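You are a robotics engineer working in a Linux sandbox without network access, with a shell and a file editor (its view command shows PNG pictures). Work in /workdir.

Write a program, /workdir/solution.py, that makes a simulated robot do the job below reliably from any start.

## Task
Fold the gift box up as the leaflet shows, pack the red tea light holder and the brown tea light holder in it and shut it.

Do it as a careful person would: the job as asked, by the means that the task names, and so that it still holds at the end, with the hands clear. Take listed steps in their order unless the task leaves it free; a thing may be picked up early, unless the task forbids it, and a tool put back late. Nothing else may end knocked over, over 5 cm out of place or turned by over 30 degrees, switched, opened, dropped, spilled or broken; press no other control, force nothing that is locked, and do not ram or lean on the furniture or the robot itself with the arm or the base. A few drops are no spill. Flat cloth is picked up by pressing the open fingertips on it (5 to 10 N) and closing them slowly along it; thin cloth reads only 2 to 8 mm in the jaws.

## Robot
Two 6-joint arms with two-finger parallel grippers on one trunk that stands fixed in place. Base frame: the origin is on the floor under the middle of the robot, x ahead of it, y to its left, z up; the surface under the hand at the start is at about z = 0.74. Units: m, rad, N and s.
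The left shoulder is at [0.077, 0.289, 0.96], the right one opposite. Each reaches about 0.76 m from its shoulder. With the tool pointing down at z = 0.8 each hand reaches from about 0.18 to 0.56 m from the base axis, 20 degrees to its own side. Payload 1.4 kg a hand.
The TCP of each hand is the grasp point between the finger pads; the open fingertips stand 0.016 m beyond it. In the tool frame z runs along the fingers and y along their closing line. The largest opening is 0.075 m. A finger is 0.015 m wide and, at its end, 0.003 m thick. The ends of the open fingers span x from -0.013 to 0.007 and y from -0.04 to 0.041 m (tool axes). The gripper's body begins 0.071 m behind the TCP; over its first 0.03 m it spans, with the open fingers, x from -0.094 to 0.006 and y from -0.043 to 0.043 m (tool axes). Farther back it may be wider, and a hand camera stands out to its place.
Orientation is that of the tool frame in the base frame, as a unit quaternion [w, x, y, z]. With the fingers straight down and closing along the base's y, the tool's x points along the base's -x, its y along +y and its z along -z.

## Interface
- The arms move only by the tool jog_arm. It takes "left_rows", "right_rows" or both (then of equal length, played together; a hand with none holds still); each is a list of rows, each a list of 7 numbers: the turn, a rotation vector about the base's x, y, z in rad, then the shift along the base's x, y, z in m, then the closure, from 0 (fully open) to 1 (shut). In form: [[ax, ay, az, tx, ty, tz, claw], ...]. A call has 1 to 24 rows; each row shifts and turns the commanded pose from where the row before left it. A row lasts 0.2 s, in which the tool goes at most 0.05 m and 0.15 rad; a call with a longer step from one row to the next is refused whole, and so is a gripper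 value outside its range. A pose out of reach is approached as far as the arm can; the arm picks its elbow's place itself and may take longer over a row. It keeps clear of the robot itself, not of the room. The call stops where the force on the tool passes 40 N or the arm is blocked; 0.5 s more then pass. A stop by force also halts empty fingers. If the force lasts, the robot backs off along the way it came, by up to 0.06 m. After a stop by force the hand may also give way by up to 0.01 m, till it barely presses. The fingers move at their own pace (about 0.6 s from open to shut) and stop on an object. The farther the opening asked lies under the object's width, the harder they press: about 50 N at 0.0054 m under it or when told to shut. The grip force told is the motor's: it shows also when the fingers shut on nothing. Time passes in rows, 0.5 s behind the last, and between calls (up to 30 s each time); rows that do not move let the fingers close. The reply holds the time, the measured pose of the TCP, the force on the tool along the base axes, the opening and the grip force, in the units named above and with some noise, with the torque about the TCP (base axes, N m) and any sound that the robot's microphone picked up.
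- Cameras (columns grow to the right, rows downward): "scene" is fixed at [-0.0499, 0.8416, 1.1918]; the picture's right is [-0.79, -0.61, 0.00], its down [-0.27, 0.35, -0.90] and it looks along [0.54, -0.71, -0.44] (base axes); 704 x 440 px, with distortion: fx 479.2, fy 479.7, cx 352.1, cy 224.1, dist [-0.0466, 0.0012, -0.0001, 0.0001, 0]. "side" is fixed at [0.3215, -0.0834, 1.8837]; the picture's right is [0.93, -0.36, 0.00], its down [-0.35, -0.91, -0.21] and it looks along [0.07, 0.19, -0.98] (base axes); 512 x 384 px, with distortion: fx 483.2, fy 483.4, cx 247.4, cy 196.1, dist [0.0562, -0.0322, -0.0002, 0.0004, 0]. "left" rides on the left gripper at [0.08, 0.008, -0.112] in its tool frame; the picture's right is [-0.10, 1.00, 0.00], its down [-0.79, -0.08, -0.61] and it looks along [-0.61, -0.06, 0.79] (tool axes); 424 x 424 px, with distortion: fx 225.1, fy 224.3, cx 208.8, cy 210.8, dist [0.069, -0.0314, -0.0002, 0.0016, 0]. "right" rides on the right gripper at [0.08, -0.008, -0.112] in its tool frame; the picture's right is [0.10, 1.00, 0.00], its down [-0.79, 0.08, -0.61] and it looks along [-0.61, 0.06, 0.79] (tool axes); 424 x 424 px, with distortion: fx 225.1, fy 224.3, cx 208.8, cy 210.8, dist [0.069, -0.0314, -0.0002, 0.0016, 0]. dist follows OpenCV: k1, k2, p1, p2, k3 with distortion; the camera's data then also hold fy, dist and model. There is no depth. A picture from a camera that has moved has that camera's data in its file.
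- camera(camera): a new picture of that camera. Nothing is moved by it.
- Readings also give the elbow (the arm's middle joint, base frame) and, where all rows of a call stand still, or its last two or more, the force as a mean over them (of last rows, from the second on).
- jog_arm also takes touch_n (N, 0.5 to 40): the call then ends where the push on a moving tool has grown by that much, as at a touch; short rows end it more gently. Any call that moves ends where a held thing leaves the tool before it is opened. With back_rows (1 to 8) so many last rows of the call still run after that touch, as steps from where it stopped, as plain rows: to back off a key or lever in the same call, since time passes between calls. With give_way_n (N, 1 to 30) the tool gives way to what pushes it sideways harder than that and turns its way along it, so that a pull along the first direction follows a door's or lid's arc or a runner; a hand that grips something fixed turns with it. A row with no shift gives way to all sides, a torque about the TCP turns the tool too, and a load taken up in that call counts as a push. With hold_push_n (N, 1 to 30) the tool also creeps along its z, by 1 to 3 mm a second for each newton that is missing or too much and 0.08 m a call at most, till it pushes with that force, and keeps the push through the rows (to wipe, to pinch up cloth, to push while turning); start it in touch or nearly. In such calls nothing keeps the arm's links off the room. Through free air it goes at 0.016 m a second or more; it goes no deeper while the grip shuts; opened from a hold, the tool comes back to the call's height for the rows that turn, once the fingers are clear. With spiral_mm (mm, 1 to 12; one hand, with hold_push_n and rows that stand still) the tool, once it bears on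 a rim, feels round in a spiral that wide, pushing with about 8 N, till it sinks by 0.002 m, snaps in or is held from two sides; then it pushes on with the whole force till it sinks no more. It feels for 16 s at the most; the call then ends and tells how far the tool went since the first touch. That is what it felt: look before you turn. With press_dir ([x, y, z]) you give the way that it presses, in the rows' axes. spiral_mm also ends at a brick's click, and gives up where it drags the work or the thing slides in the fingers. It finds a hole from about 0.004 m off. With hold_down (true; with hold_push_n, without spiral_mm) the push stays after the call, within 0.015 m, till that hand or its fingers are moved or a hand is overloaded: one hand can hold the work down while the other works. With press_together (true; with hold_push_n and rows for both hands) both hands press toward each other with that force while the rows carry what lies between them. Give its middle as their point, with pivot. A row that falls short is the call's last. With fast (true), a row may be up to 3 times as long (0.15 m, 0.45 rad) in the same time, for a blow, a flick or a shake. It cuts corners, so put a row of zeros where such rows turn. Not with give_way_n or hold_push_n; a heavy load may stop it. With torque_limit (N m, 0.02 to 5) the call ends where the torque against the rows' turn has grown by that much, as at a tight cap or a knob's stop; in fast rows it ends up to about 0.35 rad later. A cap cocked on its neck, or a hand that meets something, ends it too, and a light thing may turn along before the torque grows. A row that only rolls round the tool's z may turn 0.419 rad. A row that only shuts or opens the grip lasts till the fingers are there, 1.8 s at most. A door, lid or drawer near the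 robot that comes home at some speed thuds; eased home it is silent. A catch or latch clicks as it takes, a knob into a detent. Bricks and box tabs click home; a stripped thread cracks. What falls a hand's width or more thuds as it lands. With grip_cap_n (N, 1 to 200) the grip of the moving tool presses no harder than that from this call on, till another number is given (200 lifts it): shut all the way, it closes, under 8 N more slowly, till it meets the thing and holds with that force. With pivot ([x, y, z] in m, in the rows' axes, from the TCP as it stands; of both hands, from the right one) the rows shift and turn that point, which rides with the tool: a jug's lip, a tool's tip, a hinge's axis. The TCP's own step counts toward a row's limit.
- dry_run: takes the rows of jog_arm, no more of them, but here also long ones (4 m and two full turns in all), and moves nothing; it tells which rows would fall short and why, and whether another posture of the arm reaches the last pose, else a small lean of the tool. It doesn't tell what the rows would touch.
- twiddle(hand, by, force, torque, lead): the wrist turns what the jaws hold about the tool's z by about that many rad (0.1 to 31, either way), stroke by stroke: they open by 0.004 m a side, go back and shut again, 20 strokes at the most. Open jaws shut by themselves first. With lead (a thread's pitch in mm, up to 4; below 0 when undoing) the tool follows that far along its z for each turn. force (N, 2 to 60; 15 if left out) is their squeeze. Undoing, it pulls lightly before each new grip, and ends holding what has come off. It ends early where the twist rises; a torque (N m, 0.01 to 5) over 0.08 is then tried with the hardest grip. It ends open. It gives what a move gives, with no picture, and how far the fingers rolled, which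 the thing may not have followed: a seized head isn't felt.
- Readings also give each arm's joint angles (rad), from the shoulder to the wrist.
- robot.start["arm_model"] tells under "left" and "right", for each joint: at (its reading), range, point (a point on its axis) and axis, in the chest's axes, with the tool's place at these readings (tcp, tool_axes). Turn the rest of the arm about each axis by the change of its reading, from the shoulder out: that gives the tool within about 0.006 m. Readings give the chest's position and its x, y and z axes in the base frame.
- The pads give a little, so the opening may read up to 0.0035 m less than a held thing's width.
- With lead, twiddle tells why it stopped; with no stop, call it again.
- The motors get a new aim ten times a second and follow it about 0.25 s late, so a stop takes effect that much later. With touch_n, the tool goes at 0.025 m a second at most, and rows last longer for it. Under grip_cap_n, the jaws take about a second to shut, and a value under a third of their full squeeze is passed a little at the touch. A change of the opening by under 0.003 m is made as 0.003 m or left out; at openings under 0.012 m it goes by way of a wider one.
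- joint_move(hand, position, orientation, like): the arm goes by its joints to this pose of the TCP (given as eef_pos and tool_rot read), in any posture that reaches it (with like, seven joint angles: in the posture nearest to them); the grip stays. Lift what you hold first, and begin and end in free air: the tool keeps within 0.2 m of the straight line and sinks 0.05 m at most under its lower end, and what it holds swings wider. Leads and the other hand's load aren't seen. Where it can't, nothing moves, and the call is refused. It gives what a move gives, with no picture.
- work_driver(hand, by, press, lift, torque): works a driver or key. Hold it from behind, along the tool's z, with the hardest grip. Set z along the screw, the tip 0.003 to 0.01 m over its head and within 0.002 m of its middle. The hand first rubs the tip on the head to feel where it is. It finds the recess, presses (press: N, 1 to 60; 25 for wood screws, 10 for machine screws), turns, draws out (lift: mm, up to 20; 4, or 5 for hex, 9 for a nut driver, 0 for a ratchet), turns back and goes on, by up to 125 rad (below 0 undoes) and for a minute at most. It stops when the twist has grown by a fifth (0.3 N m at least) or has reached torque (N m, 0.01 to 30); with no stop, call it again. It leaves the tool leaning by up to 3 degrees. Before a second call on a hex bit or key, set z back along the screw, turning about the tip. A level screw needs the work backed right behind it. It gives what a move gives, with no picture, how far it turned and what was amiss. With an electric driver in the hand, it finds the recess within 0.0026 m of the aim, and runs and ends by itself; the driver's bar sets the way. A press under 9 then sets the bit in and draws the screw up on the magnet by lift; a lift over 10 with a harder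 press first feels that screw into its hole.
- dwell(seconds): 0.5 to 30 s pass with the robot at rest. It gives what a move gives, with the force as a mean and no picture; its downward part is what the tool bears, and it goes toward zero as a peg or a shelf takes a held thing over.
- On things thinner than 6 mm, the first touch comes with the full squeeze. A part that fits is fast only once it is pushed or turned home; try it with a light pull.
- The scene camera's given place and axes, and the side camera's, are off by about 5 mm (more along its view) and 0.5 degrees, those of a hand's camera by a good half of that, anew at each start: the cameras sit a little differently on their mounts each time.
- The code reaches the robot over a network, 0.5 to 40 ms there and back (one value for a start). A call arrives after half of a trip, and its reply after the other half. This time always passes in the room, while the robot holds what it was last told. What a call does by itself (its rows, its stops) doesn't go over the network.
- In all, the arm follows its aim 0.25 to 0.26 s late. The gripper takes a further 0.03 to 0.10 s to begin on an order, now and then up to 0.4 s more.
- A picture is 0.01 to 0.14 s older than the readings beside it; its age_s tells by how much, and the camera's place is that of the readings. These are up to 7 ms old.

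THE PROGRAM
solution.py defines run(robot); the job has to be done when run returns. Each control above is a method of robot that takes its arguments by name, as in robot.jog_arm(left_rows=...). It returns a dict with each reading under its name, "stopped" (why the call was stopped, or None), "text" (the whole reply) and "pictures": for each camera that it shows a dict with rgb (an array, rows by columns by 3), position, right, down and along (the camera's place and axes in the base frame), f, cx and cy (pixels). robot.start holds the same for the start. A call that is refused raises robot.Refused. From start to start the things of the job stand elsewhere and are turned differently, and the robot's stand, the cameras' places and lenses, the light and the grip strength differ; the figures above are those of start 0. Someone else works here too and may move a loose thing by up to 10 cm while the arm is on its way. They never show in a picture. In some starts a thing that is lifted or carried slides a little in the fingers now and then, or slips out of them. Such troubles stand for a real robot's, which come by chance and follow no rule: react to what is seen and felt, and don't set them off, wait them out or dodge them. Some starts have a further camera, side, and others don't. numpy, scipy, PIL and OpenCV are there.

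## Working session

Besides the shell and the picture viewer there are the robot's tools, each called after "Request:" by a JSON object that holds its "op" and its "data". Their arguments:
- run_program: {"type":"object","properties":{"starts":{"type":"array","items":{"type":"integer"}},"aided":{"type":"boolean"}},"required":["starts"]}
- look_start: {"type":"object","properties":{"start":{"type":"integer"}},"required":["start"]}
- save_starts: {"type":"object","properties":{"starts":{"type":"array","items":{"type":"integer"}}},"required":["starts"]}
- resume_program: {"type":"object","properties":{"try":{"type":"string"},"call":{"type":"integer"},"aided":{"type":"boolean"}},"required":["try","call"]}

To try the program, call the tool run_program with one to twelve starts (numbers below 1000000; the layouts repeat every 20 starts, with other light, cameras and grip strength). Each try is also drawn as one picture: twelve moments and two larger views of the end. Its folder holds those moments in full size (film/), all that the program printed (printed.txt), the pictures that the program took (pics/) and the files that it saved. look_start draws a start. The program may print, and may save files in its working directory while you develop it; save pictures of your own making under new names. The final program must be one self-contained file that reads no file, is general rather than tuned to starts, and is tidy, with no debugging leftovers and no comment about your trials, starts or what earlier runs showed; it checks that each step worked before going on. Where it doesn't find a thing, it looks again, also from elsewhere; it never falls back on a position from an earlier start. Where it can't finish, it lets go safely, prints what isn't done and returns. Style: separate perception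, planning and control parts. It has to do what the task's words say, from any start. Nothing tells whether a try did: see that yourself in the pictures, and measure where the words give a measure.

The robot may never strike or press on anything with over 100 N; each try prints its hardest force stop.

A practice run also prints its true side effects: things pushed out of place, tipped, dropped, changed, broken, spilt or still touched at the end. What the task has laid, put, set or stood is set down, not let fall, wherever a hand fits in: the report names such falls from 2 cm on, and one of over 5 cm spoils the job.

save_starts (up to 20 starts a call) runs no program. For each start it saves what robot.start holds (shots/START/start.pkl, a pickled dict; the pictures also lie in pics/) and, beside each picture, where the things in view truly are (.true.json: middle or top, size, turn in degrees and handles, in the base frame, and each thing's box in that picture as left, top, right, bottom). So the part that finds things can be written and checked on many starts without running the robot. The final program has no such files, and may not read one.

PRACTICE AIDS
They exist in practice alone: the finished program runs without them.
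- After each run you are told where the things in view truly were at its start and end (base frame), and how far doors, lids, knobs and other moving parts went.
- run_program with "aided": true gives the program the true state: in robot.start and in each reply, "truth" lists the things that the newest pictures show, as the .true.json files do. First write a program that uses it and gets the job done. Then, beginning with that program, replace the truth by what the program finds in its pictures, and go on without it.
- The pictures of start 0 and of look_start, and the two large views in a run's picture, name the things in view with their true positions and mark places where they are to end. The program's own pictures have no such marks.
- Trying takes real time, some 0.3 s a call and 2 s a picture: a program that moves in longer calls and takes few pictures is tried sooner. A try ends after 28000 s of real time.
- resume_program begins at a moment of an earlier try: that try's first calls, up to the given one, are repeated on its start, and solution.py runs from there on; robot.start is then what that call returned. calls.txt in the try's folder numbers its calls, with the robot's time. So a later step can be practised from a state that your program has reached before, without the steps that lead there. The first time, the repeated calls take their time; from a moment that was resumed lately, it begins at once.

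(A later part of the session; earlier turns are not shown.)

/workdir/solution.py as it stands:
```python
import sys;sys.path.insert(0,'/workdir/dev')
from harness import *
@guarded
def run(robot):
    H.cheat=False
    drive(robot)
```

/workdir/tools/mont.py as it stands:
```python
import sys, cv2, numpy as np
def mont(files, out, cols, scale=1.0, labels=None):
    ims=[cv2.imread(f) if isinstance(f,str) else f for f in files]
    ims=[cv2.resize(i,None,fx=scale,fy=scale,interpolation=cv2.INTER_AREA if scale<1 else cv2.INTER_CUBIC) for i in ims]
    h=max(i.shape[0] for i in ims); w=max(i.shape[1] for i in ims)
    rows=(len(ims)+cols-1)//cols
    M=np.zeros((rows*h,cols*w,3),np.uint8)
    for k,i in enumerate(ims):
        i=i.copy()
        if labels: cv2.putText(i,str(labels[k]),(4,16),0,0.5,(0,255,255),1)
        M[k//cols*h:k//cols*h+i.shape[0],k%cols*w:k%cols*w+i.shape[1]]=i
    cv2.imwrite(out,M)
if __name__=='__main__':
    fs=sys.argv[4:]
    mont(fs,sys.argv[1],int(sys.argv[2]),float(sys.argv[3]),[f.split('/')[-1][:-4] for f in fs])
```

Request:
{"op": "run_program", "data": {"starts": [160,161,180,181], "aided": true}}

```text
start 160: the program ran to its end; ended at 1979 s after 763 calls; force stops 0; side effects: none; picture: runs/114_start160/film.png
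truly, at the start (base frame, m): gift box middle [0.386, 0.145, 0.741], turned 23.0 degrees; tea light holder middle [0.436, -0.12, 0.749], turned 142.0 degrees; gift box inside top [0.385, 0.147, 0.743], turned 23.0 degrees; tea light holder middle [0.593, -0.068, 0.749], turned -109.0 degrees; gift box left side middle [0.284, 0.101, 0.741], turned to 0.0 degrees (shut 90.0, open 0.0); gift box left back ear middle [0.243, 0.198, 0.741], turned to 0.0 degrees (shut 90.0, open 0.0); gift box back wall middle [0.344, 0.242, 0.741], turned to -0.0 degrees (shut 90.0, open 0.0); gift box left front ear middle [0.326, 0.003, 0.741], turned to -0.0 degrees (shut 90.0, open 0.0); gift box front wall middle [0.427, 0.048, 0.741], turned to -0.0 degrees (shut 90.0, open 0.0); mill collar middle [0.355, -0.338, 0.748], turned -90.0 degrees; gift box wall top middle [0.438, 0.023, 0.741], turned to -0.0 degrees (shut 90.0, open 0.0); gift box right side middle [0.487, 0.189, 0.741], turned to 0.0 degrees (shut 90.0, open 0.0); gift box inner wall middle [0.449, -0.002, 0.741], turned to 0.0 degrees (shut 90.0, open 0.0); gift box left lid wing middle [0.211, 0.298, 0.741], turned to 0.0 degrees (shut 90.0, open 0.0); gift box lid middle [0.304, 0.335, 0.741], turned to -0.0 degrees (shut 90.0, open 0.0); gift box right back ear middle [0.445, 0.285, 0.741], turned to 0.0 degrees (shut 90.0, open 0.0)
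truly, at the end (base frame, m): gift box middle [0.413, 0.069, 0.741], turned 1.0 degrees; tea light holder middle [0.374, 0.068, 0.752], turned 83.0 degrees; gift box inside top [0.413, 0.071, 0.743], turned 1.0 degrees; tea light holder middle [0.455, 0.072, 0.752], turned -152.0 degrees; gift box lid middle [0.413, 0.075, 0.786], turned to 93.1 degrees (shut 90.0, open 0.0); gift box left lid wing middle [0.332, 0.07, 0.768], turned to 92.6 degrees (shut 90.0, open 0.0); gift box left side middle [0.326, 0.067, 0.766], turned to 89.5 degrees (shut 90.0, open 0.0); gift box left back ear middle [0.351, 0.146, 0.766], turned to 89.5 degrees (shut 90.0, open 0.0); gift box back wall middle [0.411, 0.151, 0.766], turned to 89.4 degrees (shut 90.0, open 0.0); gift box wall top middle [0.415, -0.009, 0.79], turned to 87.3 degrees (shut 90.0, open 0.0); gift box inner wall middle [0.415, -0.005, 0.766], turned to 91.8 degrees (shut 90.0, open 0.0); gift box lid flap middle [0.415, -0.002, 0.763], turned to 87.0 degrees (shut 90.0, open 0.0); gift box right back ear middle [0.471, 0.149, 0.766], turned to 89.5 degrees (shut 90.0, open 0.0); gift box left front ear middle [0.357, -0.011, 0.766], turned to 89.6 degrees (shut 90.0, open 0.0); gift box front wall middle [0.415, -0.013, 0.766], turned to 89.4 degrees (shut 90.0, open 0.0); gift box right side middle [0.5, 0.071, 0.766], turned to 89.5 degrees (shut 90.0, open 0.0)
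truly, parts that move: gift box left side turns from 90 (shut) to 0 (open) degrees: 0 at the start, 0 to 144.4 on the way, 89.5 at the end; gift box left back ear turns from 90 (shut) to 0 (open) degrees: 0 at the start, -23.2 to 146.7 on the way, 89.5 at the end; gift box back wall turns from 90 (shut) to 0 (open) degrees: -0 at the start, -1.3 to 90.5 on the way, 89.4 at the end; gift box left front ear turns from 90 (shut) to 0 (open) degrees: -0 at the start, -23.2 to 138.9 on the way, 89.6 at the end; gift box front wall turns from 90 (shut) to 0 (open) degrees: -0 at the start, -0.1 to 90.9 on the way, 89.4 at the end; gift box wall top turns from 90 (shut) to 0 (open) degrees: -0 at the start, -0 to 105.4 on the way, 87.3 at the end; gift box right side turns from 90 (shut) to 0 (open) degrees: 0 at the start, 0 to 146.7 on the way, 89.5 at the end; gift box inner wall turns from 90 (shut) to 0 (open) degrees: 0 at the start, 0 to 109.6 on the way, 91.8 at the end

start 161: the program ran to its end; ended at 1202 s after 447 calls; force stops 0; side effects: none; picture: runs/114_start161/film.png
truly, at the start (base frame, m): gift box middle [0.297, 0.16, 0.741], turned 23.0 degrees; tea light holder middle [0.224, -0.11, 0.749], turned -166.0 degrees; gift box inside top [0.297, 0.161, 0.743], turned 23.0 degrees; tea light holder middle [0.432, -0.137, 0.749], turned 95.0 degrees; pepper mill leaflet middle [0.533, -0.508, 0.887], turned -90.0 degrees; mill foot middle [0.405, -0.508, 0.827], turned -90.0 degrees; mill knob middle [0.355, -0.388, 0.75], turned -90.0 degrees; mill collar middle [0.255, -0.388, 0.748], turned -90.0 degrees; gift box left side middle [0.195, 0.116, 0.741], turned to 0.0 degrees (shut 90.0, open 0.0); gift box back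 wall middle [0.256, 0.257, 0.741], turned to -0.0 degrees (shut 90.0, open 0.0); gift box front wall middle [0.338, 0.062, 0.741], turned to -0.0 degrees (shut 90.0, open 0.0); mill head middle [0.335, -0.293, 0.759], turned -90.0 degrees; gift box leaflet middle [0.527, 0.167, 0.887], turned -91.0 degrees; gift box right side middle [0.399, 0.203, 0.741], turned to 0.0 degrees (shut 90.0, open 0.0); gift box left back ear middle [0.154, 0.213, 0.741], turned to 0.0 degrees (shut 90.0, open 0.0); gift box wall top middle [0.349, 0.037, 0.741], turned to -0.0 degrees (shut 90.0, open 0.0)
truly, at the end (base frame, m): gift box middle [0.337, 0.104, 0.742], turned -5.0 degrees; tea light holder middle [0.224, -0.11, 0.749], turned -166.0 degrees; gift box inside top [0.337, 0.105, 0.743], turned -5.0 degrees; tea light holder middle [0.432, -0.137, 0.749], turned 95.0 degrees; gift box left back ear middle [0.245, 0.217, 0.761], turned to -9.0 degrees (shut 90.0, open 0.0); gift box left lid wing middle [0.255, 0.321, 0.742], turned to 0.2 degrees (shut 90.0, open 0.0); gift box back wall middle [0.346, 0.209, 0.742], turned to -0.1 degrees (shut 90.0, open 0.0); gift box lid middle [0.354, 0.309, 0.742], turned to 0.0 degrees (shut 90.0, open 0.0); gift box left side middle [0.239, 0.112, 0.763], turned to 62.3 degrees (shut 90.0, open 0.0); gift box right back ear middle [0.441, 0.199, 0.765], turned to -19.5 degrees (shut 90.0, open 0.0); gift box lid flap middle [0.363, 0.405, 0.742], turned to 0.1 degrees (shut 90.0, open 0.0); gift box right lid wing middle [0.455, 0.304, 0.742], turned to 0.0 degrees (shut 90.0, open 0.0); mill collar middle [0.255, -0.388, 0.748], turned -90.0 degrees; gift box right side middle [0.423, 0.096, 0.766], turned to 88.7 degrees (shut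 90.0, open 0.0); mill foot middle [0.405, -0.508, 0.827], turned -90.0 degrees; gift box leaflet middle [0.532, 0.165, 0.887], turned -92.0 degrees
truly, parts that move: gift box left side turns from 90 (shut) to 0 (open) degrees: 0 at the start, 0 to 145.1 on the way, 62.3 at the end; gift box back wall turns from 90 (shut) to 0 (open) degrees: -0 at the start, -0.7 to 0.4 on the way, -0.1 at the end; gift box front wall turns from 90 (shut) to 0 (open) degrees: -0 at the start, -0.2 to 0.4 on the way, 0 at the end; gift box right side turns from 90 (shut) to 0 (open) degrees: 0 at the start, 0 to 148.9 on the way, 88.7 at the end; gift box left back ear turns from 90 (shut) to 0 (open) degrees: 0 at the start, -25.2 to 0.2 on the way, -9 at the end; gift box wall top turns from 90 (shut) to 0 (open) degrees: -0 at the start, -0 to 24.1 on the way, 9 at the end; gift box left front ear turns from 90 (shut) to 0 (open) degrees: -0 at the start, -25.3 to 139.8 on the way, 83 at the end; gift box right back ear turns from 90 (shut) to 0 (open) degrees: 0 at the start, -38.1 to 0.1 on the way, -19.5 at the end

start 180: the program ran to its end; ended at 1951 s after 761 calls; force stops 3, the hardest at 40 N; side effects: none; picture: runs/114_start180/film.png
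truly, at the start (base frame, m): gift box middle [0.386, 0.145, 0.741], turned 23.0 degrees; tea light holder middle [0.436, -0.12, 0.749], turned 142.0 degrees; gift box inside top [0.385, 0.146, 0.743], turned 23.0 degrees; tea light holder middle [0.593, -0.068, 0.749], turned -109.0 degrees; gift box back wall middle [0.344, 0.242, 0.741], turned to -0.0 degrees (shut 90.0, open 0.0); gift box left back ear middle [0.243, 0.198, 0.741], turned to 0.0 degrees (shut 90.0, open 0.0); maple band middle [0.325, -0.243, 0.746], turned -90.0 degrees; gift box left side middle [0.284, 0.101, 0.741], turned to 0.0 degrees (shut 90.0, open 0.0); gift box left front ear middle [0.326, 0.003, 0.741], turned to -0.0 degrees (shut 90.0, open 0.0); gift box right back ear middle [0.446, 0.285, 0.741], turned to 0.0 degrees (shut 90.0, open 0.0); gift box lid middle [0.304, 0.334, 0.741], turned to -0.0 degrees (shut 90.0, open 0.0); gift box right side middle [0.487, 0.189, 0.741], turned to 0.0 degrees (shut 90.0, open 0.0); mill head middle [0.435, -0.243, 0.759], turned -90.0 degrees; gift box left lid wing middle [0.211, 0.298, 0.741], turned to 0.0 degrees (shut 90.0, open 0.0); gift box front wall middle [0.427, 0.048, 0.741], turned to -0.0 degrees (shut 90.0, open 0.0); gift box inner wall middle [0.449, -0.002, 0.741], turned to 0.0 degrees (shut 90.0, open 0.0)
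truly, at the end (base frame, m): gift box middle [0.395, 0.063, 0.741], turned 1.0 degrees; gift box inside top [0.395, 0.064, 0.743], turned 1.0 degrees; tea light holder middle [0.439, 0.066, 0.752], turned -152.0 degrees; gift box lid middle [0.395, 0.07, 0.786], turned to 94.8 degrees (shut 90.0, open 0.0); gift box left lid wing middle [0.314, 0.066, 0.768], turned to 92.2 degrees (shut 90.0, open 0.0); gift box wall top middle [0.397, -0.016, 0.79], turned to 83.1 degrees (shut 90.0, open 0.0); gift box back wall middle [0.394, 0.145, 0.766], turned to 87.6 degrees (shut 90.0, open 0.0); gift box left back ear middle [0.335, 0.14, 0.766], turned to 89.4 degrees (shut 90.0, open 0.0); gift box left side middle [0.309, 0.061, 0.766], turned to 89.7 degrees (shut 90.0, open 0.0); gift box inner wall middle [0.397, -0.012, 0.767], turned to 96.0 degrees (shut 90.0, open 0.0); gift box lid flap middle [0.396, -0.007, 0.763], turned to 84.9 degrees (shut 90.0, open 0.0); gift box right back ear middle [0.454, 0.142, 0.766], turned to 89.4 degrees (shut 90.0, open 0.0); gift box right lid wing middle [0.475, 0.069, 0.768], turned to 98.5 degrees (shut 90.0, open 0.0); gift box left front ear middle [0.339, -0.017, 0.766], turned to 89.6 degrees (shut 90.0, open 0.0); gift box front wall middle [0.397, -0.019, 0.766], turned to 89.4 degrees (shut 90.0, open 0.0); gift box right side middle [0.482, 0.064, 0.766], turned to 89.8 degrees (shut 90.0, open 0.0)
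truly, parts that move: gift box back wall turns from 90 (shut) to 0 (open) degrees: -0 at the start, -0.5 to 90.5 on the way, 87.6 at the end; gift box left back ear turns from 90 (shut) to 0 (open) degrees: 0 at the start, -18.7 to 146.7 on the way, 89.4 at the end; gift box left side turns from 90 (shut) to 0 (open) degrees: 0 at the start, 0 to 142.7 on the way, 89.7 at the end; gift box left front ear turns from 90 (shut) to 0 (open) degrees: -0 at the start, -18.8 to 139.7 on the way, 89.6 at the end; gift box right back ear turns from 90 (shut) to 0 (open) degrees: 0 at the start, -37.2 to 147.5 on the way, 89.4 at the end; gift box lid turns from 90 (shut) to 0 (open) degrees: -0 at the start, -0.6 to 94.9 on the way, 94.8 at the end; gift box right side turns from 90 (shut) to 0 (open) degrees: 0 at the start, 0 to 148.7 on the way, 89.8 at the end; gift box left lid wing turns from 90 (shut) to 0 (open) degrees: 0 at the start, 0 to 154.1 on the way, 92.2 at the end

start 181: the program ran to its end; ended at 2406 s after 936 calls; force stops 1, the hardest at 40 N; side effects: none; picture: runs/114_start181/film.png
truly, at the start (base frame, m): gift box middle [0.297, 0.159, 0.741], turned 23.0 degrees; tea light holder middle [0.224, -0.11, 0.749], turned -166.0 degrees; gift box inside top [0.297, 0.161, 0.743], turned 23.0 degrees; tea light holder middle [0.432, -0.137, 0.749], turned 95.0 degrees; gift box leaflet middle [0.527, 0.166, 0.887], turned -91.0 degrees; gift box right side middle [0.399, 0.203, 0.741], turned to 0.0 degrees (shut 90.0, open 0.0); gift box back wall middle [0.256, 0.257, 0.741], turned to -0.0 degrees (shut 90.0, open 0.0); gift box right back ear middle [0.358, 0.299, 0.741], turned to 0.0 degrees (shut 90.0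, open 0.0); gift box inner wall middle [0.36, 0.012, 0.741], turned to 0.0 degrees (shut 90.0, open 0.0); gift box front wall middle [0.338, 0.062, 0.741], turned to -0.0 degrees (shut 90.0, open 0.0); gift box wall top middle [0.349, 0.037, 0.741], turned to -0.0 degrees (shut 90.0, open 0.0); gift box right front ear middle [0.441, 0.104, 0.741], turned to -0.0 degrees (shut 90.0, open 0.0); gift box left front ear middle [0.237, 0.017, 0.741], turned to -0.0 degrees (shut 90.0, open 0.0); gift box left side middle [0.195, 0.116, 0.741], turned to 0.0 degrees (shut 90.0, open 0.0); mill head middle [0.335, -0.293, 0.759], turned -90.0 degrees; gift box left back ear middle [0.155, 0.213, 0.741], turned to 0.0 degrees (shut 90.0, open 0.0)
truly, at the end (base frame, m): gift box middle [0.338, -0.05, 0.741], turned 2.0 degrees; tea light holder middle [0.302, -0.054, 0.752], turned -121.0 degrees; gift box inside top [0.338, -0.048, 0.743], turned 2.0 degrees; gift box lid middle [0.338, -0.044, 0.786], turned to 93.9 degrees (shut 90.0, open 0.0); gift box back wall middle [0.335, 0.032, 0.766], turned to 88.5 degrees (shut 90.0, open 0.0); pyramid post middle [0.29, 0.542, 0.8], turned -90.0 degrees; gift box right lid wing middle [0.418, -0.043, 0.768], turned to 95.5 degrees (shut 90.0, open 0.0); gift box left back ear middle [0.276, 0.026, 0.766], turned to 89.5 degrees (shut 90.0, open 0.0); gift box wall top middle [0.341, -0.129, 0.79], turned to 86.9 degrees (shut 90.0, open 0.0); gift box right side middle [0.425, -0.047, 0.766], turned to 89.6 degrees (shut 90.0, open 0.0); gift box left lid wing middle [0.257, -0.049, 0.768], turned to 93.7 degrees (shut 90.0, open 0.0); gift box left side middle [0.251, -0.053, 0.766], turned to 89.6 degrees (shut 90.0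, open 0.0); pyramid post middle [0.29, 0.602, 0.8], turned -90.0 degrees; gift box inner wall middle [0.341, -0.125, 0.766], turned to 92.3 degrees (shut 90.0, open 0.0); gift box lid flap middle [0.34, -0.121, 0.763], turned to 86.0 degrees (shut 90.0, open 0.0); gift box front wall middle [0.341, -0.132, 0.766], turned to 89.4 degrees (shut 90.0, open 0.0)
truly, parts that move: gift box right side turns from 90 (shut) to 0 (open) degrees: 0 at the start, 0 to 148.5 on the way, 89.6 at the end; gift box back wall turns from 90 (shut) to 0 (open) degrees: -0 at the start, -0.8 to 90.5 on the way, 88.5 at the end; gift box right back ear turns from 90 (shut) to 0 (open) degrees: 0 at the start, -36.1 to 147.6 on the way, 89.5 at the end; gift box inner wall turns from 90 (shut) to 0 (open) degrees: 0 at the start, 0 to 111.2 on the way, 92.3 at the end; gift box front wall turns from 90 (shut) to 0 (open) degrees: -0 at the start, -0.2 to 90.8 on the way, 89.4 at the end; gift box wall top turns from 90 (shut) to 0 (open) degrees: -0 at the start, -0 to 107.9 on the way, 86.9 at the end; gift box right front ear turns from 90 (shut) to 0 (open) degrees: -0 at the start, -36.2 to 139 on the way, 89.6 at the end; gift box left front ear turns from 90 (shut) to 0 (open) degrees: -0 at the start, -23.7 to 139.1 on the way, 89.6 at the end
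```

```bash
cd /workdir && cp final_d.py solution.py; awk '/MARK S2/{f=1} f' runs/114_start161/out.txt | cut -c1-190 | sed -n 1,90p
```

```text
189 === MARK S2 t 650 L87 R89 LB-11 LF-8 RB-20 RF-20 (266, 170, 0, 45.0, 0)
189 plan right 0.6 Stroke(length=52.0, flip=-1, pitch=-12, along=0, roll=38, press=20, grip=9) None | l [ 18.9 -20.8 127.4] F[0 0 0] f8 w75 g0 | L87 R89 LB-11 LF-8 RB-20 RF-20
192   look r q0.92/0.98 j[-2 -5 -6] LB=15~(-11?) err [ 9 -5 -1]
197 grip 12.7 63.8 | r [  -1.7 -115.6    2. ] F[  0   2 -21] f24 w64 g8 | L87 R89 LB-11? LF-8 RB-20? RF-20
198 top 41.0 55.6 | r [  -3.  -118.     3.8] F[  0   4 -20] f23 w57 g6 | L87 R89 LB-11? T24 LF-8 RB-20? I19 RF-20
204   look r q0.84/0.97 j[-2  0  1] T=12~(9) I=0(6) LB=15~(-11?) err [ 8 -2 -1]
206   look r q0.89/0.98 j[-1  2 -1] T=14(9) I=0(6) LB=15~(-11?) err [11 -2 -1]
206 === MARK T t 702 L87 R89 LB-11 T9 LF-9 RB-20 I6 RF-20 (267, 169, 1, 45.0, 0)
206 slide left Pinch(name='far side', flip=1, pitch=0, along=0) [294.  98.] 30.0 0.7 | r [-31.  -71.4 132. ] F[0 0 0] f1 w75 g0 | L87 R89 LB-11? T9 LF-9 RB-20? I6 RF-20
209   look l q0.89/0.99 j[2 3 1] T=14(9) I=0(6) LB=15~(-11) err [11 -4 -1]
216   look l q0.94/0.97 j[ 0 -1 -2] T=14(9) I=1(6) LB=15~(-11) err [ 9 -7 -1]
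216 plan right 0.8 Twist(name='near front ear', flip=-1, pitch=12, limit=140) [ 47.1 180.1   2.4] | l [ 24.1 -25.5 130.6] F[0 0 0] f7 w74 g0 | L86 R89 LB-11 T9 LF-9 RB-20 I6 RF-20
218   look l q0.85/0.99 j[ 2 -2  1] LB=22~(-11) err [ 8 -7 -1]
224   look r q0.89/0.98 j[ 0 -3  3] T=14(9) I=1(6) LB=22~(-11) err [ 8 -6 -1]
228 grip | r [ -90.7 -106.7   31.2] F[0 0 0] f3 w3 g13 | L88 R89? LB-11 T9 LF-9 RB-20 I6 RF-20?
229 begun | r [ -68.7 -100.1   32.2] F[0 0 0] f8 w3 g13 | L89 R89? LB-11 T9 LF40 RB-20 I6 RF-20?
230 turned 140 | r [-67.3 -56.4  34.7] F[ 0  0 -1] f4 w3 g13 | L89 R89? LB-11 T9 LF140 RB-20 I6 RF-20?
238   look r q0.85/0.92 j[-1  1 -2] T=14(9) I=0(6) LF=81~(83) LB=7~(-11?) err [ 8 -6 -1]
240   look r q0.88/0.98 j[ 1 -1 -1] T=14(9) LF=83(83) LB=26~(-11) err [ 9 -5 -1]
240 === MARK E1 t 793 L87 R89 LB-11 T9 LF83 RB-20 I6 RF-20 (284, 105, 1, 31.0, 0)
240 slide left Pinch(name='far side', flip=1, pitch=0, along=0) [276. 131.] 15.0 0.8 | r [-49.4 -17.7 148.3] F[0 0 0] f4 w75 g0 | L87 R89 LB-11 T9 LF83 RB-20? I6? RF-20?
243   look l q0.75/0.98 j[-1  2 -2] T=14(9) I=0(6) LB=15~(-11) err [ 9 -6 -1]
251   look l q0.92/0.97 j[-1  0 -1] T=14(9) I=0(6) LB=15~(-11) err [ 8 -6 -1]
251 plan right 0.8 Twist(name='far front ear', flip=1, pitch=0, limit=140) [ 50.  184.    1.5] | l [ 43.8 -50.4 129.9] F[0 0 0] f5 w74 g0 | L87 R89 LB-11 T9 LF83 RB-20 I6 RF-20
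254   look l q0.72/0.89 j[-2 -1  4] LB=-10~(-11) err [ 9 -5 -1]
260   look r q0.90/0.96 j[-2  0  0] T=14(9) I=0(6) LB=-10~(-11?) err [10 -4 -1]
265 grip | r [ 101.  -116.8   29.7] F[ 0  0 -1] f12 w3 g16 | L87? R88 LB-11 T9 LF83? RB-20 I6 RF-19
266 begun | r [  63.7 -113.9   30.3] F[ 0  0 -1] f10 w3 g16 | L87? R89 LB-11? T9 LF83 RB-20 I6 RF33
267 turned 140 | r [ 58.4 -45.3  30.5] F[ 0 -2  2] f13 w3 g16 | L87? R90 LB-11? T9 LF83 RB-20 I6 RF139
275   look r q0.94/0.99 j[2 1 2] T=14(9) I=0(6) LB=15~(-11?) RF=80~(83) err [10 -4 -1]
277   look r q0.96/0.99 j[ 0 -1  0] T=14(9) I=0(6) LB=15~(-11?) RF=83(83) err [10 -4 -1]
277 === MARK E2 t 887 L87 R89 LB-11 T9 LF83 RB-20 I6 RF83 (269, 136, 1, 17.0, 0)
280   look l q0.85/0.90 j[ 3  1 -2] LB=18~(-11) RF=87~(83) err [ 9 -4 -1]
281 HALT row 9 (row 9: the arm would meet the robot's body; short by 0.007 m and 0.07 rad) | l [-57.2  85.  156.3] F[ 0  0 -4] f5 w75 g0 | L87 R89 LB-11 T9? LF83 RB-20 I6? RF83 [(281, 'left 
283 HALT row 6 (row 6: the arm would meet the robot's body; short by 0.004 m and 0.035 rad) | l [-54.1  81.4 158.6] F[ 0  0 -5] f3 w75 g0 | L87 R89 LB-11 T9? LF83 RB-20 I6? RF83 [(283, 'left
285 HALT row 7 (row 7: the arm would meet the robot's body; short by 0.006 m and 0.017 rad) | l [-49.   77.5 161.1] F[ 0  0 -4] f2 w75 g0 | L87 R89 LB-11 T9? LF83 RB-20 I6? RF83 [(285, 'left
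285 HITCH no free way | l [-49.   77.5 161.1] F[ 0  0 -4] f2 w75 g0 | L87 R89 LB-11 T9? LF83 RB-20 I6? RF83
291   look l q0.93/0.99 j[-1  1  0] LB=16~(-11) R=85(89) RF=86~(83) err [10 -5 -1]
293   look l q0.86/0.90 j[ 2 -1 -1] LB=14~(-11) R=85(89) RF=96~(83) err [ 9 -5 -1]
295   look l q0.90/0.99 j[-2  0  1] T=15(9) I=0(6) LB=14(-11) RF=85~(83) err [ 9 -4 -1]
295 slide left Pinch(name='far side', flip=1, pitch=0, along=0) [330.  98.] 0.0 0.7 | l [-63.5  17.8 141.1] F[0 0 0] f4 w75 g0 | L87 R89 LB-11 T9 LF83 RB-20 I6 RF83
297   look l q0.86/0.99 j[-2  0  0] T=15(9) I=0(6) LB=14(-11) RF=87~(83) err [10 -4 -1]
305   look l q0.87/0.99 j[2 0 0] T=15(9) I=0(6) LB=14(-11) RF=86(83) err [10 -7 -2]
305 plan left 0.8 Twist(name='near back ear', flip=-1, pitch=0, limit=148) [   4.  -105.     1.5] | l [  1.9 -19.8 134. ] F[0 0 0] f5 w74 g0 | L87 R89 LB-11 T9 LF83 RB-20 I6 RF83
308   look r q0.96/0.98 j[ 2 -3  2] T=15(9) I=0(6) err [ 9 -5 -2]
314   look l q0.80/0.97 j[-1  0  2] T=15(9) I=0(6) LB=14(-11) err [10 -5 -2]
320 grip | l [-91.8 115.9  28.5] F[ 1 -2  0] f7 w4 g2 | L40 R89 LB-4 T9 LF83 RB-20 I6 RF83
321 HALT stopped in row 2 (left hand): the held thing left the tool; the commanded pose is now the measured one | l [-43.4  99.   34.8] F[0 0 0] f1 w0 g35 | L65 R89 LB-8 T9 LF83 RB-20 I6 RF8
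321 HITCH stopped in row 2 (left hand): the held thing left the tool; the commanded pose is now the measured one | l [-43.4  99.   34.8] F[0 0 0] f1 w0 g35 | L65 R89 LB-8 T9 LF83 RB-20 I6 RF
328 MOVED gift box leaflet [ 5. -2. -1.] since 305
329   look l q0.92/0.97 j[-21   0  -1] T=16(9) I=0(6) LB=-8~(-8) R=84(89) err [ 8 -6 -2]
333   look l q0.97/0.96 j[-2 -2 -1] T=16(9) I=0(6) LB=-7~(-8) R=84(89) err [ 9 -6 -1]
335   look l q0.94/0.95 j[2 2 2] LB=-8(-8) R=85(89) err [ 9 -6 -1]
335 plan left 0.8 Twist(name='near back ear', flip=-1, pitch=0, limit=148) [   4.  -105.     1.5] | l [-64.1 147.  123.8] F[0 0 0] f2 w75 g0 | L65 R89 LB-8 T9? LF83 RB-20 I6? RF83?
337   look r q0.91/0.97 j[-2  0  1] T=15(9) I=0(6) err [ 9 -5 -1]
343   look l q0.94/0.99 j[-3 -2  1] T=15(9) I=0(6) err [10 -5 -1]
348 grip | l [-115.4  102.9   30.3] F[ 2  1 -2] f6 w6 g3 | L42 R89 LB-4 T9 LF83 RB-20 I6 RF83
349 begun | l [-32.5 105.3  35.3] F[-4  0 -8] f3 w0 g8 | L63 R89 LB-8 T9 LF83 RB-20 I6 RF83
349 HITCH the jaws missed the card | l [-32.5 105.3  35.3] F[-4  0 -8] f3 w0 g8 | L63 R89 LB-8 T9 LF83 RB-20 I6 RF83
358   look l q0.88/0.98 j[ 0  4 -1] T=16(9) I=0(6) L=58~(63) LB=-7~(-8) R=84(89) err [11 -7 -1]
362   look l q0.95/0.97 j[ 0 -1  0] L=60~(63) LB=-8~(-8) R=84(89) err [10 -7 -1]
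364   look l q0.91/0.98 j[1 0 1] L=60(63) LB=-9(-8) err [10 -6 -1]
364 plan left 0.8 Twist(name='near back ear', flip=-1, pitch=0, limit=148) [   4.  -105.     1.5] | l [-63.7 140.  127.5] F[0 0 0] f2 w74 g0 | L63 R89 LB-8 T9? LF83 RB-20 I6? RF83?
366   look r q0.90/0.97 j[ 0 -1  0] T=15(9) I=0(6) err [10 -6 -1]
372   look l q0.96/0.99 j[-2  0  0] T=15(9) I=0(6) err [10 -5 -1]
377 grip | l [-118.1  103.7   28. ] F[3 1 0] f11 w6 g3 | L39 R89 LB-3 T9 LF83 RB-20 I6 RF83
378 begun | l [-35.2 101.8  33.1] F[-3  1 -7] f2 w0 g15 | L62 R89 LB-8 T9 LF83 RB-20 I6 RF83
378 HITCH the jaws missed the card | l [-35.2 101.8  33.1] F[-3  1 -7] f2 w0 g15 | L62 R89 LB-8 T9 LF83 RB-20 I6 RF83
387   look l q0.85/0.98 j[ 1  2 -1] T=16(9) I=0(6) LB=-8~(-8) R=84(89) err [11 -6 -2]
391   look l q0.95/0.97 j[ 1 -1  0] LB=-9~(-8) R=84(89) err [11 -6 -1]
393   look l q0.92/0.98 j[1 0 1] LB=-9(-8) err [10 -6 -1]
393 plan left 0.8 Twist(name='near back ear', flip=-1, pitch=0, limit=148) [   4.  -105.     1.5] | l [-64.  141.  128.5] F[0 0 0] f2 w75 g0 | L62 R89 LB-8 T9? LF83 RB-20 I6? RF83?
395   look r q0.91/0.97 j[0 0 0] T=15(9) I=0(6) err [10 -5 -1]
400   look l q0.95/0.99 j[-3 -1  0] T=15(9) I=0(6) err [11 -5 -1]
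405 grip | l [-98.4 107.8  29.7] F[1 0 1] f5 w0 g0 | L62 R89 LB-10 T9 LF83 RB-20 I6 RF83
405 HITCH the jaws missed the card | l [-98.4 107.8  29.7] F[1 0 1] f5 w0 g0 | L62 R89 LB-10 T9 LF83 RB-20 I6 RF83
413   look l q0.91/0.98 j[ 1  3 -1] T=16(9) I=0(6) LB=-10~(-11) R=84(89) err [11 -7 -1]
417   look l q0.96/0.97 j[ 1 -1  0] LB=-10~(-11) R=84(89) err [11 -7 -1]
419   look l q0.90/0.98 j[1 0 2] LB=-10(-11) err [10 -7 -1]
419 plan left 0.8 Twist(name='near back ear', flip=-1, pitch=0, limit=148) [   4.  -105.     1.5] | l [-62.7 142.  129.2] F[0 0 0] f1 w75 g0 | L63 R89 LB-11 T9? LF83 RB-20 I6? RF83?
421   look r q0.91/0.97 j[ 0 -1  0] T=15(9) I=0(6) err [10 -6 -1]
427   look l q0.95/0.99 j[-3 -1  0] T=15(9) I=0(6) err [11 -6 -1]
432 grip | l [-90.4 107.4  33. ] F[ 0 -1 -2] f3 w1 g0 | L62 R89 LB-9 T9 LF83 RB-20 I6 RF83
432 HITCH the jaws missed the card | l [-90.4 107.4  33. ] F[ 0 -1 -2] f3 w1 g0 | L62 R89 LB-9 T9 LF83 RB-20 I6 RF83
440   look l q0.90/0.98 j[ 0  1 -1] T=16(9) I=0(6) LB=-9~(-9) R=84(89) err [11 -6 -1]
444   look l q0.96/0.97 j[1 0 0] LB=-9~(-9) R=84(89) err [11 -6 -1]
446   look l q0.91/0.98 j[1 0 1] LB=-9(-9) err [10 -6 -1]
UNFINISHED 6 attempts have failed
446 === MARK fail t 1201 L62 R89 LB-9 T9 LF83 RB-20 I6 RF83 (337, 104, 1, -5.0, 0)
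wall 507 MB 425 clock 1201.2 n 447
```

```bash
cd /workdir && grep -n "LB=" runs/114_start161/out.txt | head -12 | cut -c1-150; R=runs/114_start161; python3 tools/mont.py view/m.png 3 0.5 $R/look209.jpg $R/look218.jpg $R/look254.jpg $R/look280.jpg $R/look291.jpg $R/look293.jpg $R/look295.jpg $R/look305.jpg $R/look314.jpg
```

```text
67:172   look l q0.91/0.94 j[-1 -1  0] L=79~(82) LF=0~(-0) LB=7~(-0) err [ 8 -8 -1]
69:174   look l q0.87/0.97 j[0 1 1] L=79(82) LF=2(-0) LB=15~(-0) err [ 9 -8 -1]
72:187   look l q0.94/0.98 j[-1  0 -1] L=87~(87) LF=-7~(-8) LB=15~(-11) err [10 -7 -1]
73:189   look l q0.93/0.94 j[ 2 -1  0] L=84(87) LF=-9(-8) LB=10~(-11) err [ 9 -8 -1]
76:192   look r q0.92/0.98 j[-2 -5 -6] LB=15~(-11?) err [ 9 -5 -1]
79:204   look r q0.84/0.97 j[-2  0  1] T=12~(9) I=0(6) LB=15~(-11?) err [ 8 -2 -1]
80:206   look r q0.89/0.98 j[-1  2 -1] T=14(9) I=0(6) LB=15~(-11?) err [11 -2 -1]
83:209   look l q0.89/0.99 j[2 3 1] T=14(9) I=0(6) LB=15~(-11) err [11 -4 -1]
84:216   look l q0.94/0.97 j[ 0 -1 -2] T=14(9) I=1(6) LB=15~(-11) err [ 9 -7 -1]
86:218   look l q0.85/0.99 j[ 2 -2  1] LB=22~(-11) err [ 8 -7 -1]
87:224   look r q0.89/0.98 j[ 0 -3  3] T=14(9) I=1(6) LB=22~(-11) err [ 8 -6 -1]
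91:238   look r q0.85/0.92 j[-1  1 -2] T=14(9) I=0(6) LF=81~(83) LB=7~(-11?) err [ 8 -6 -1]
```

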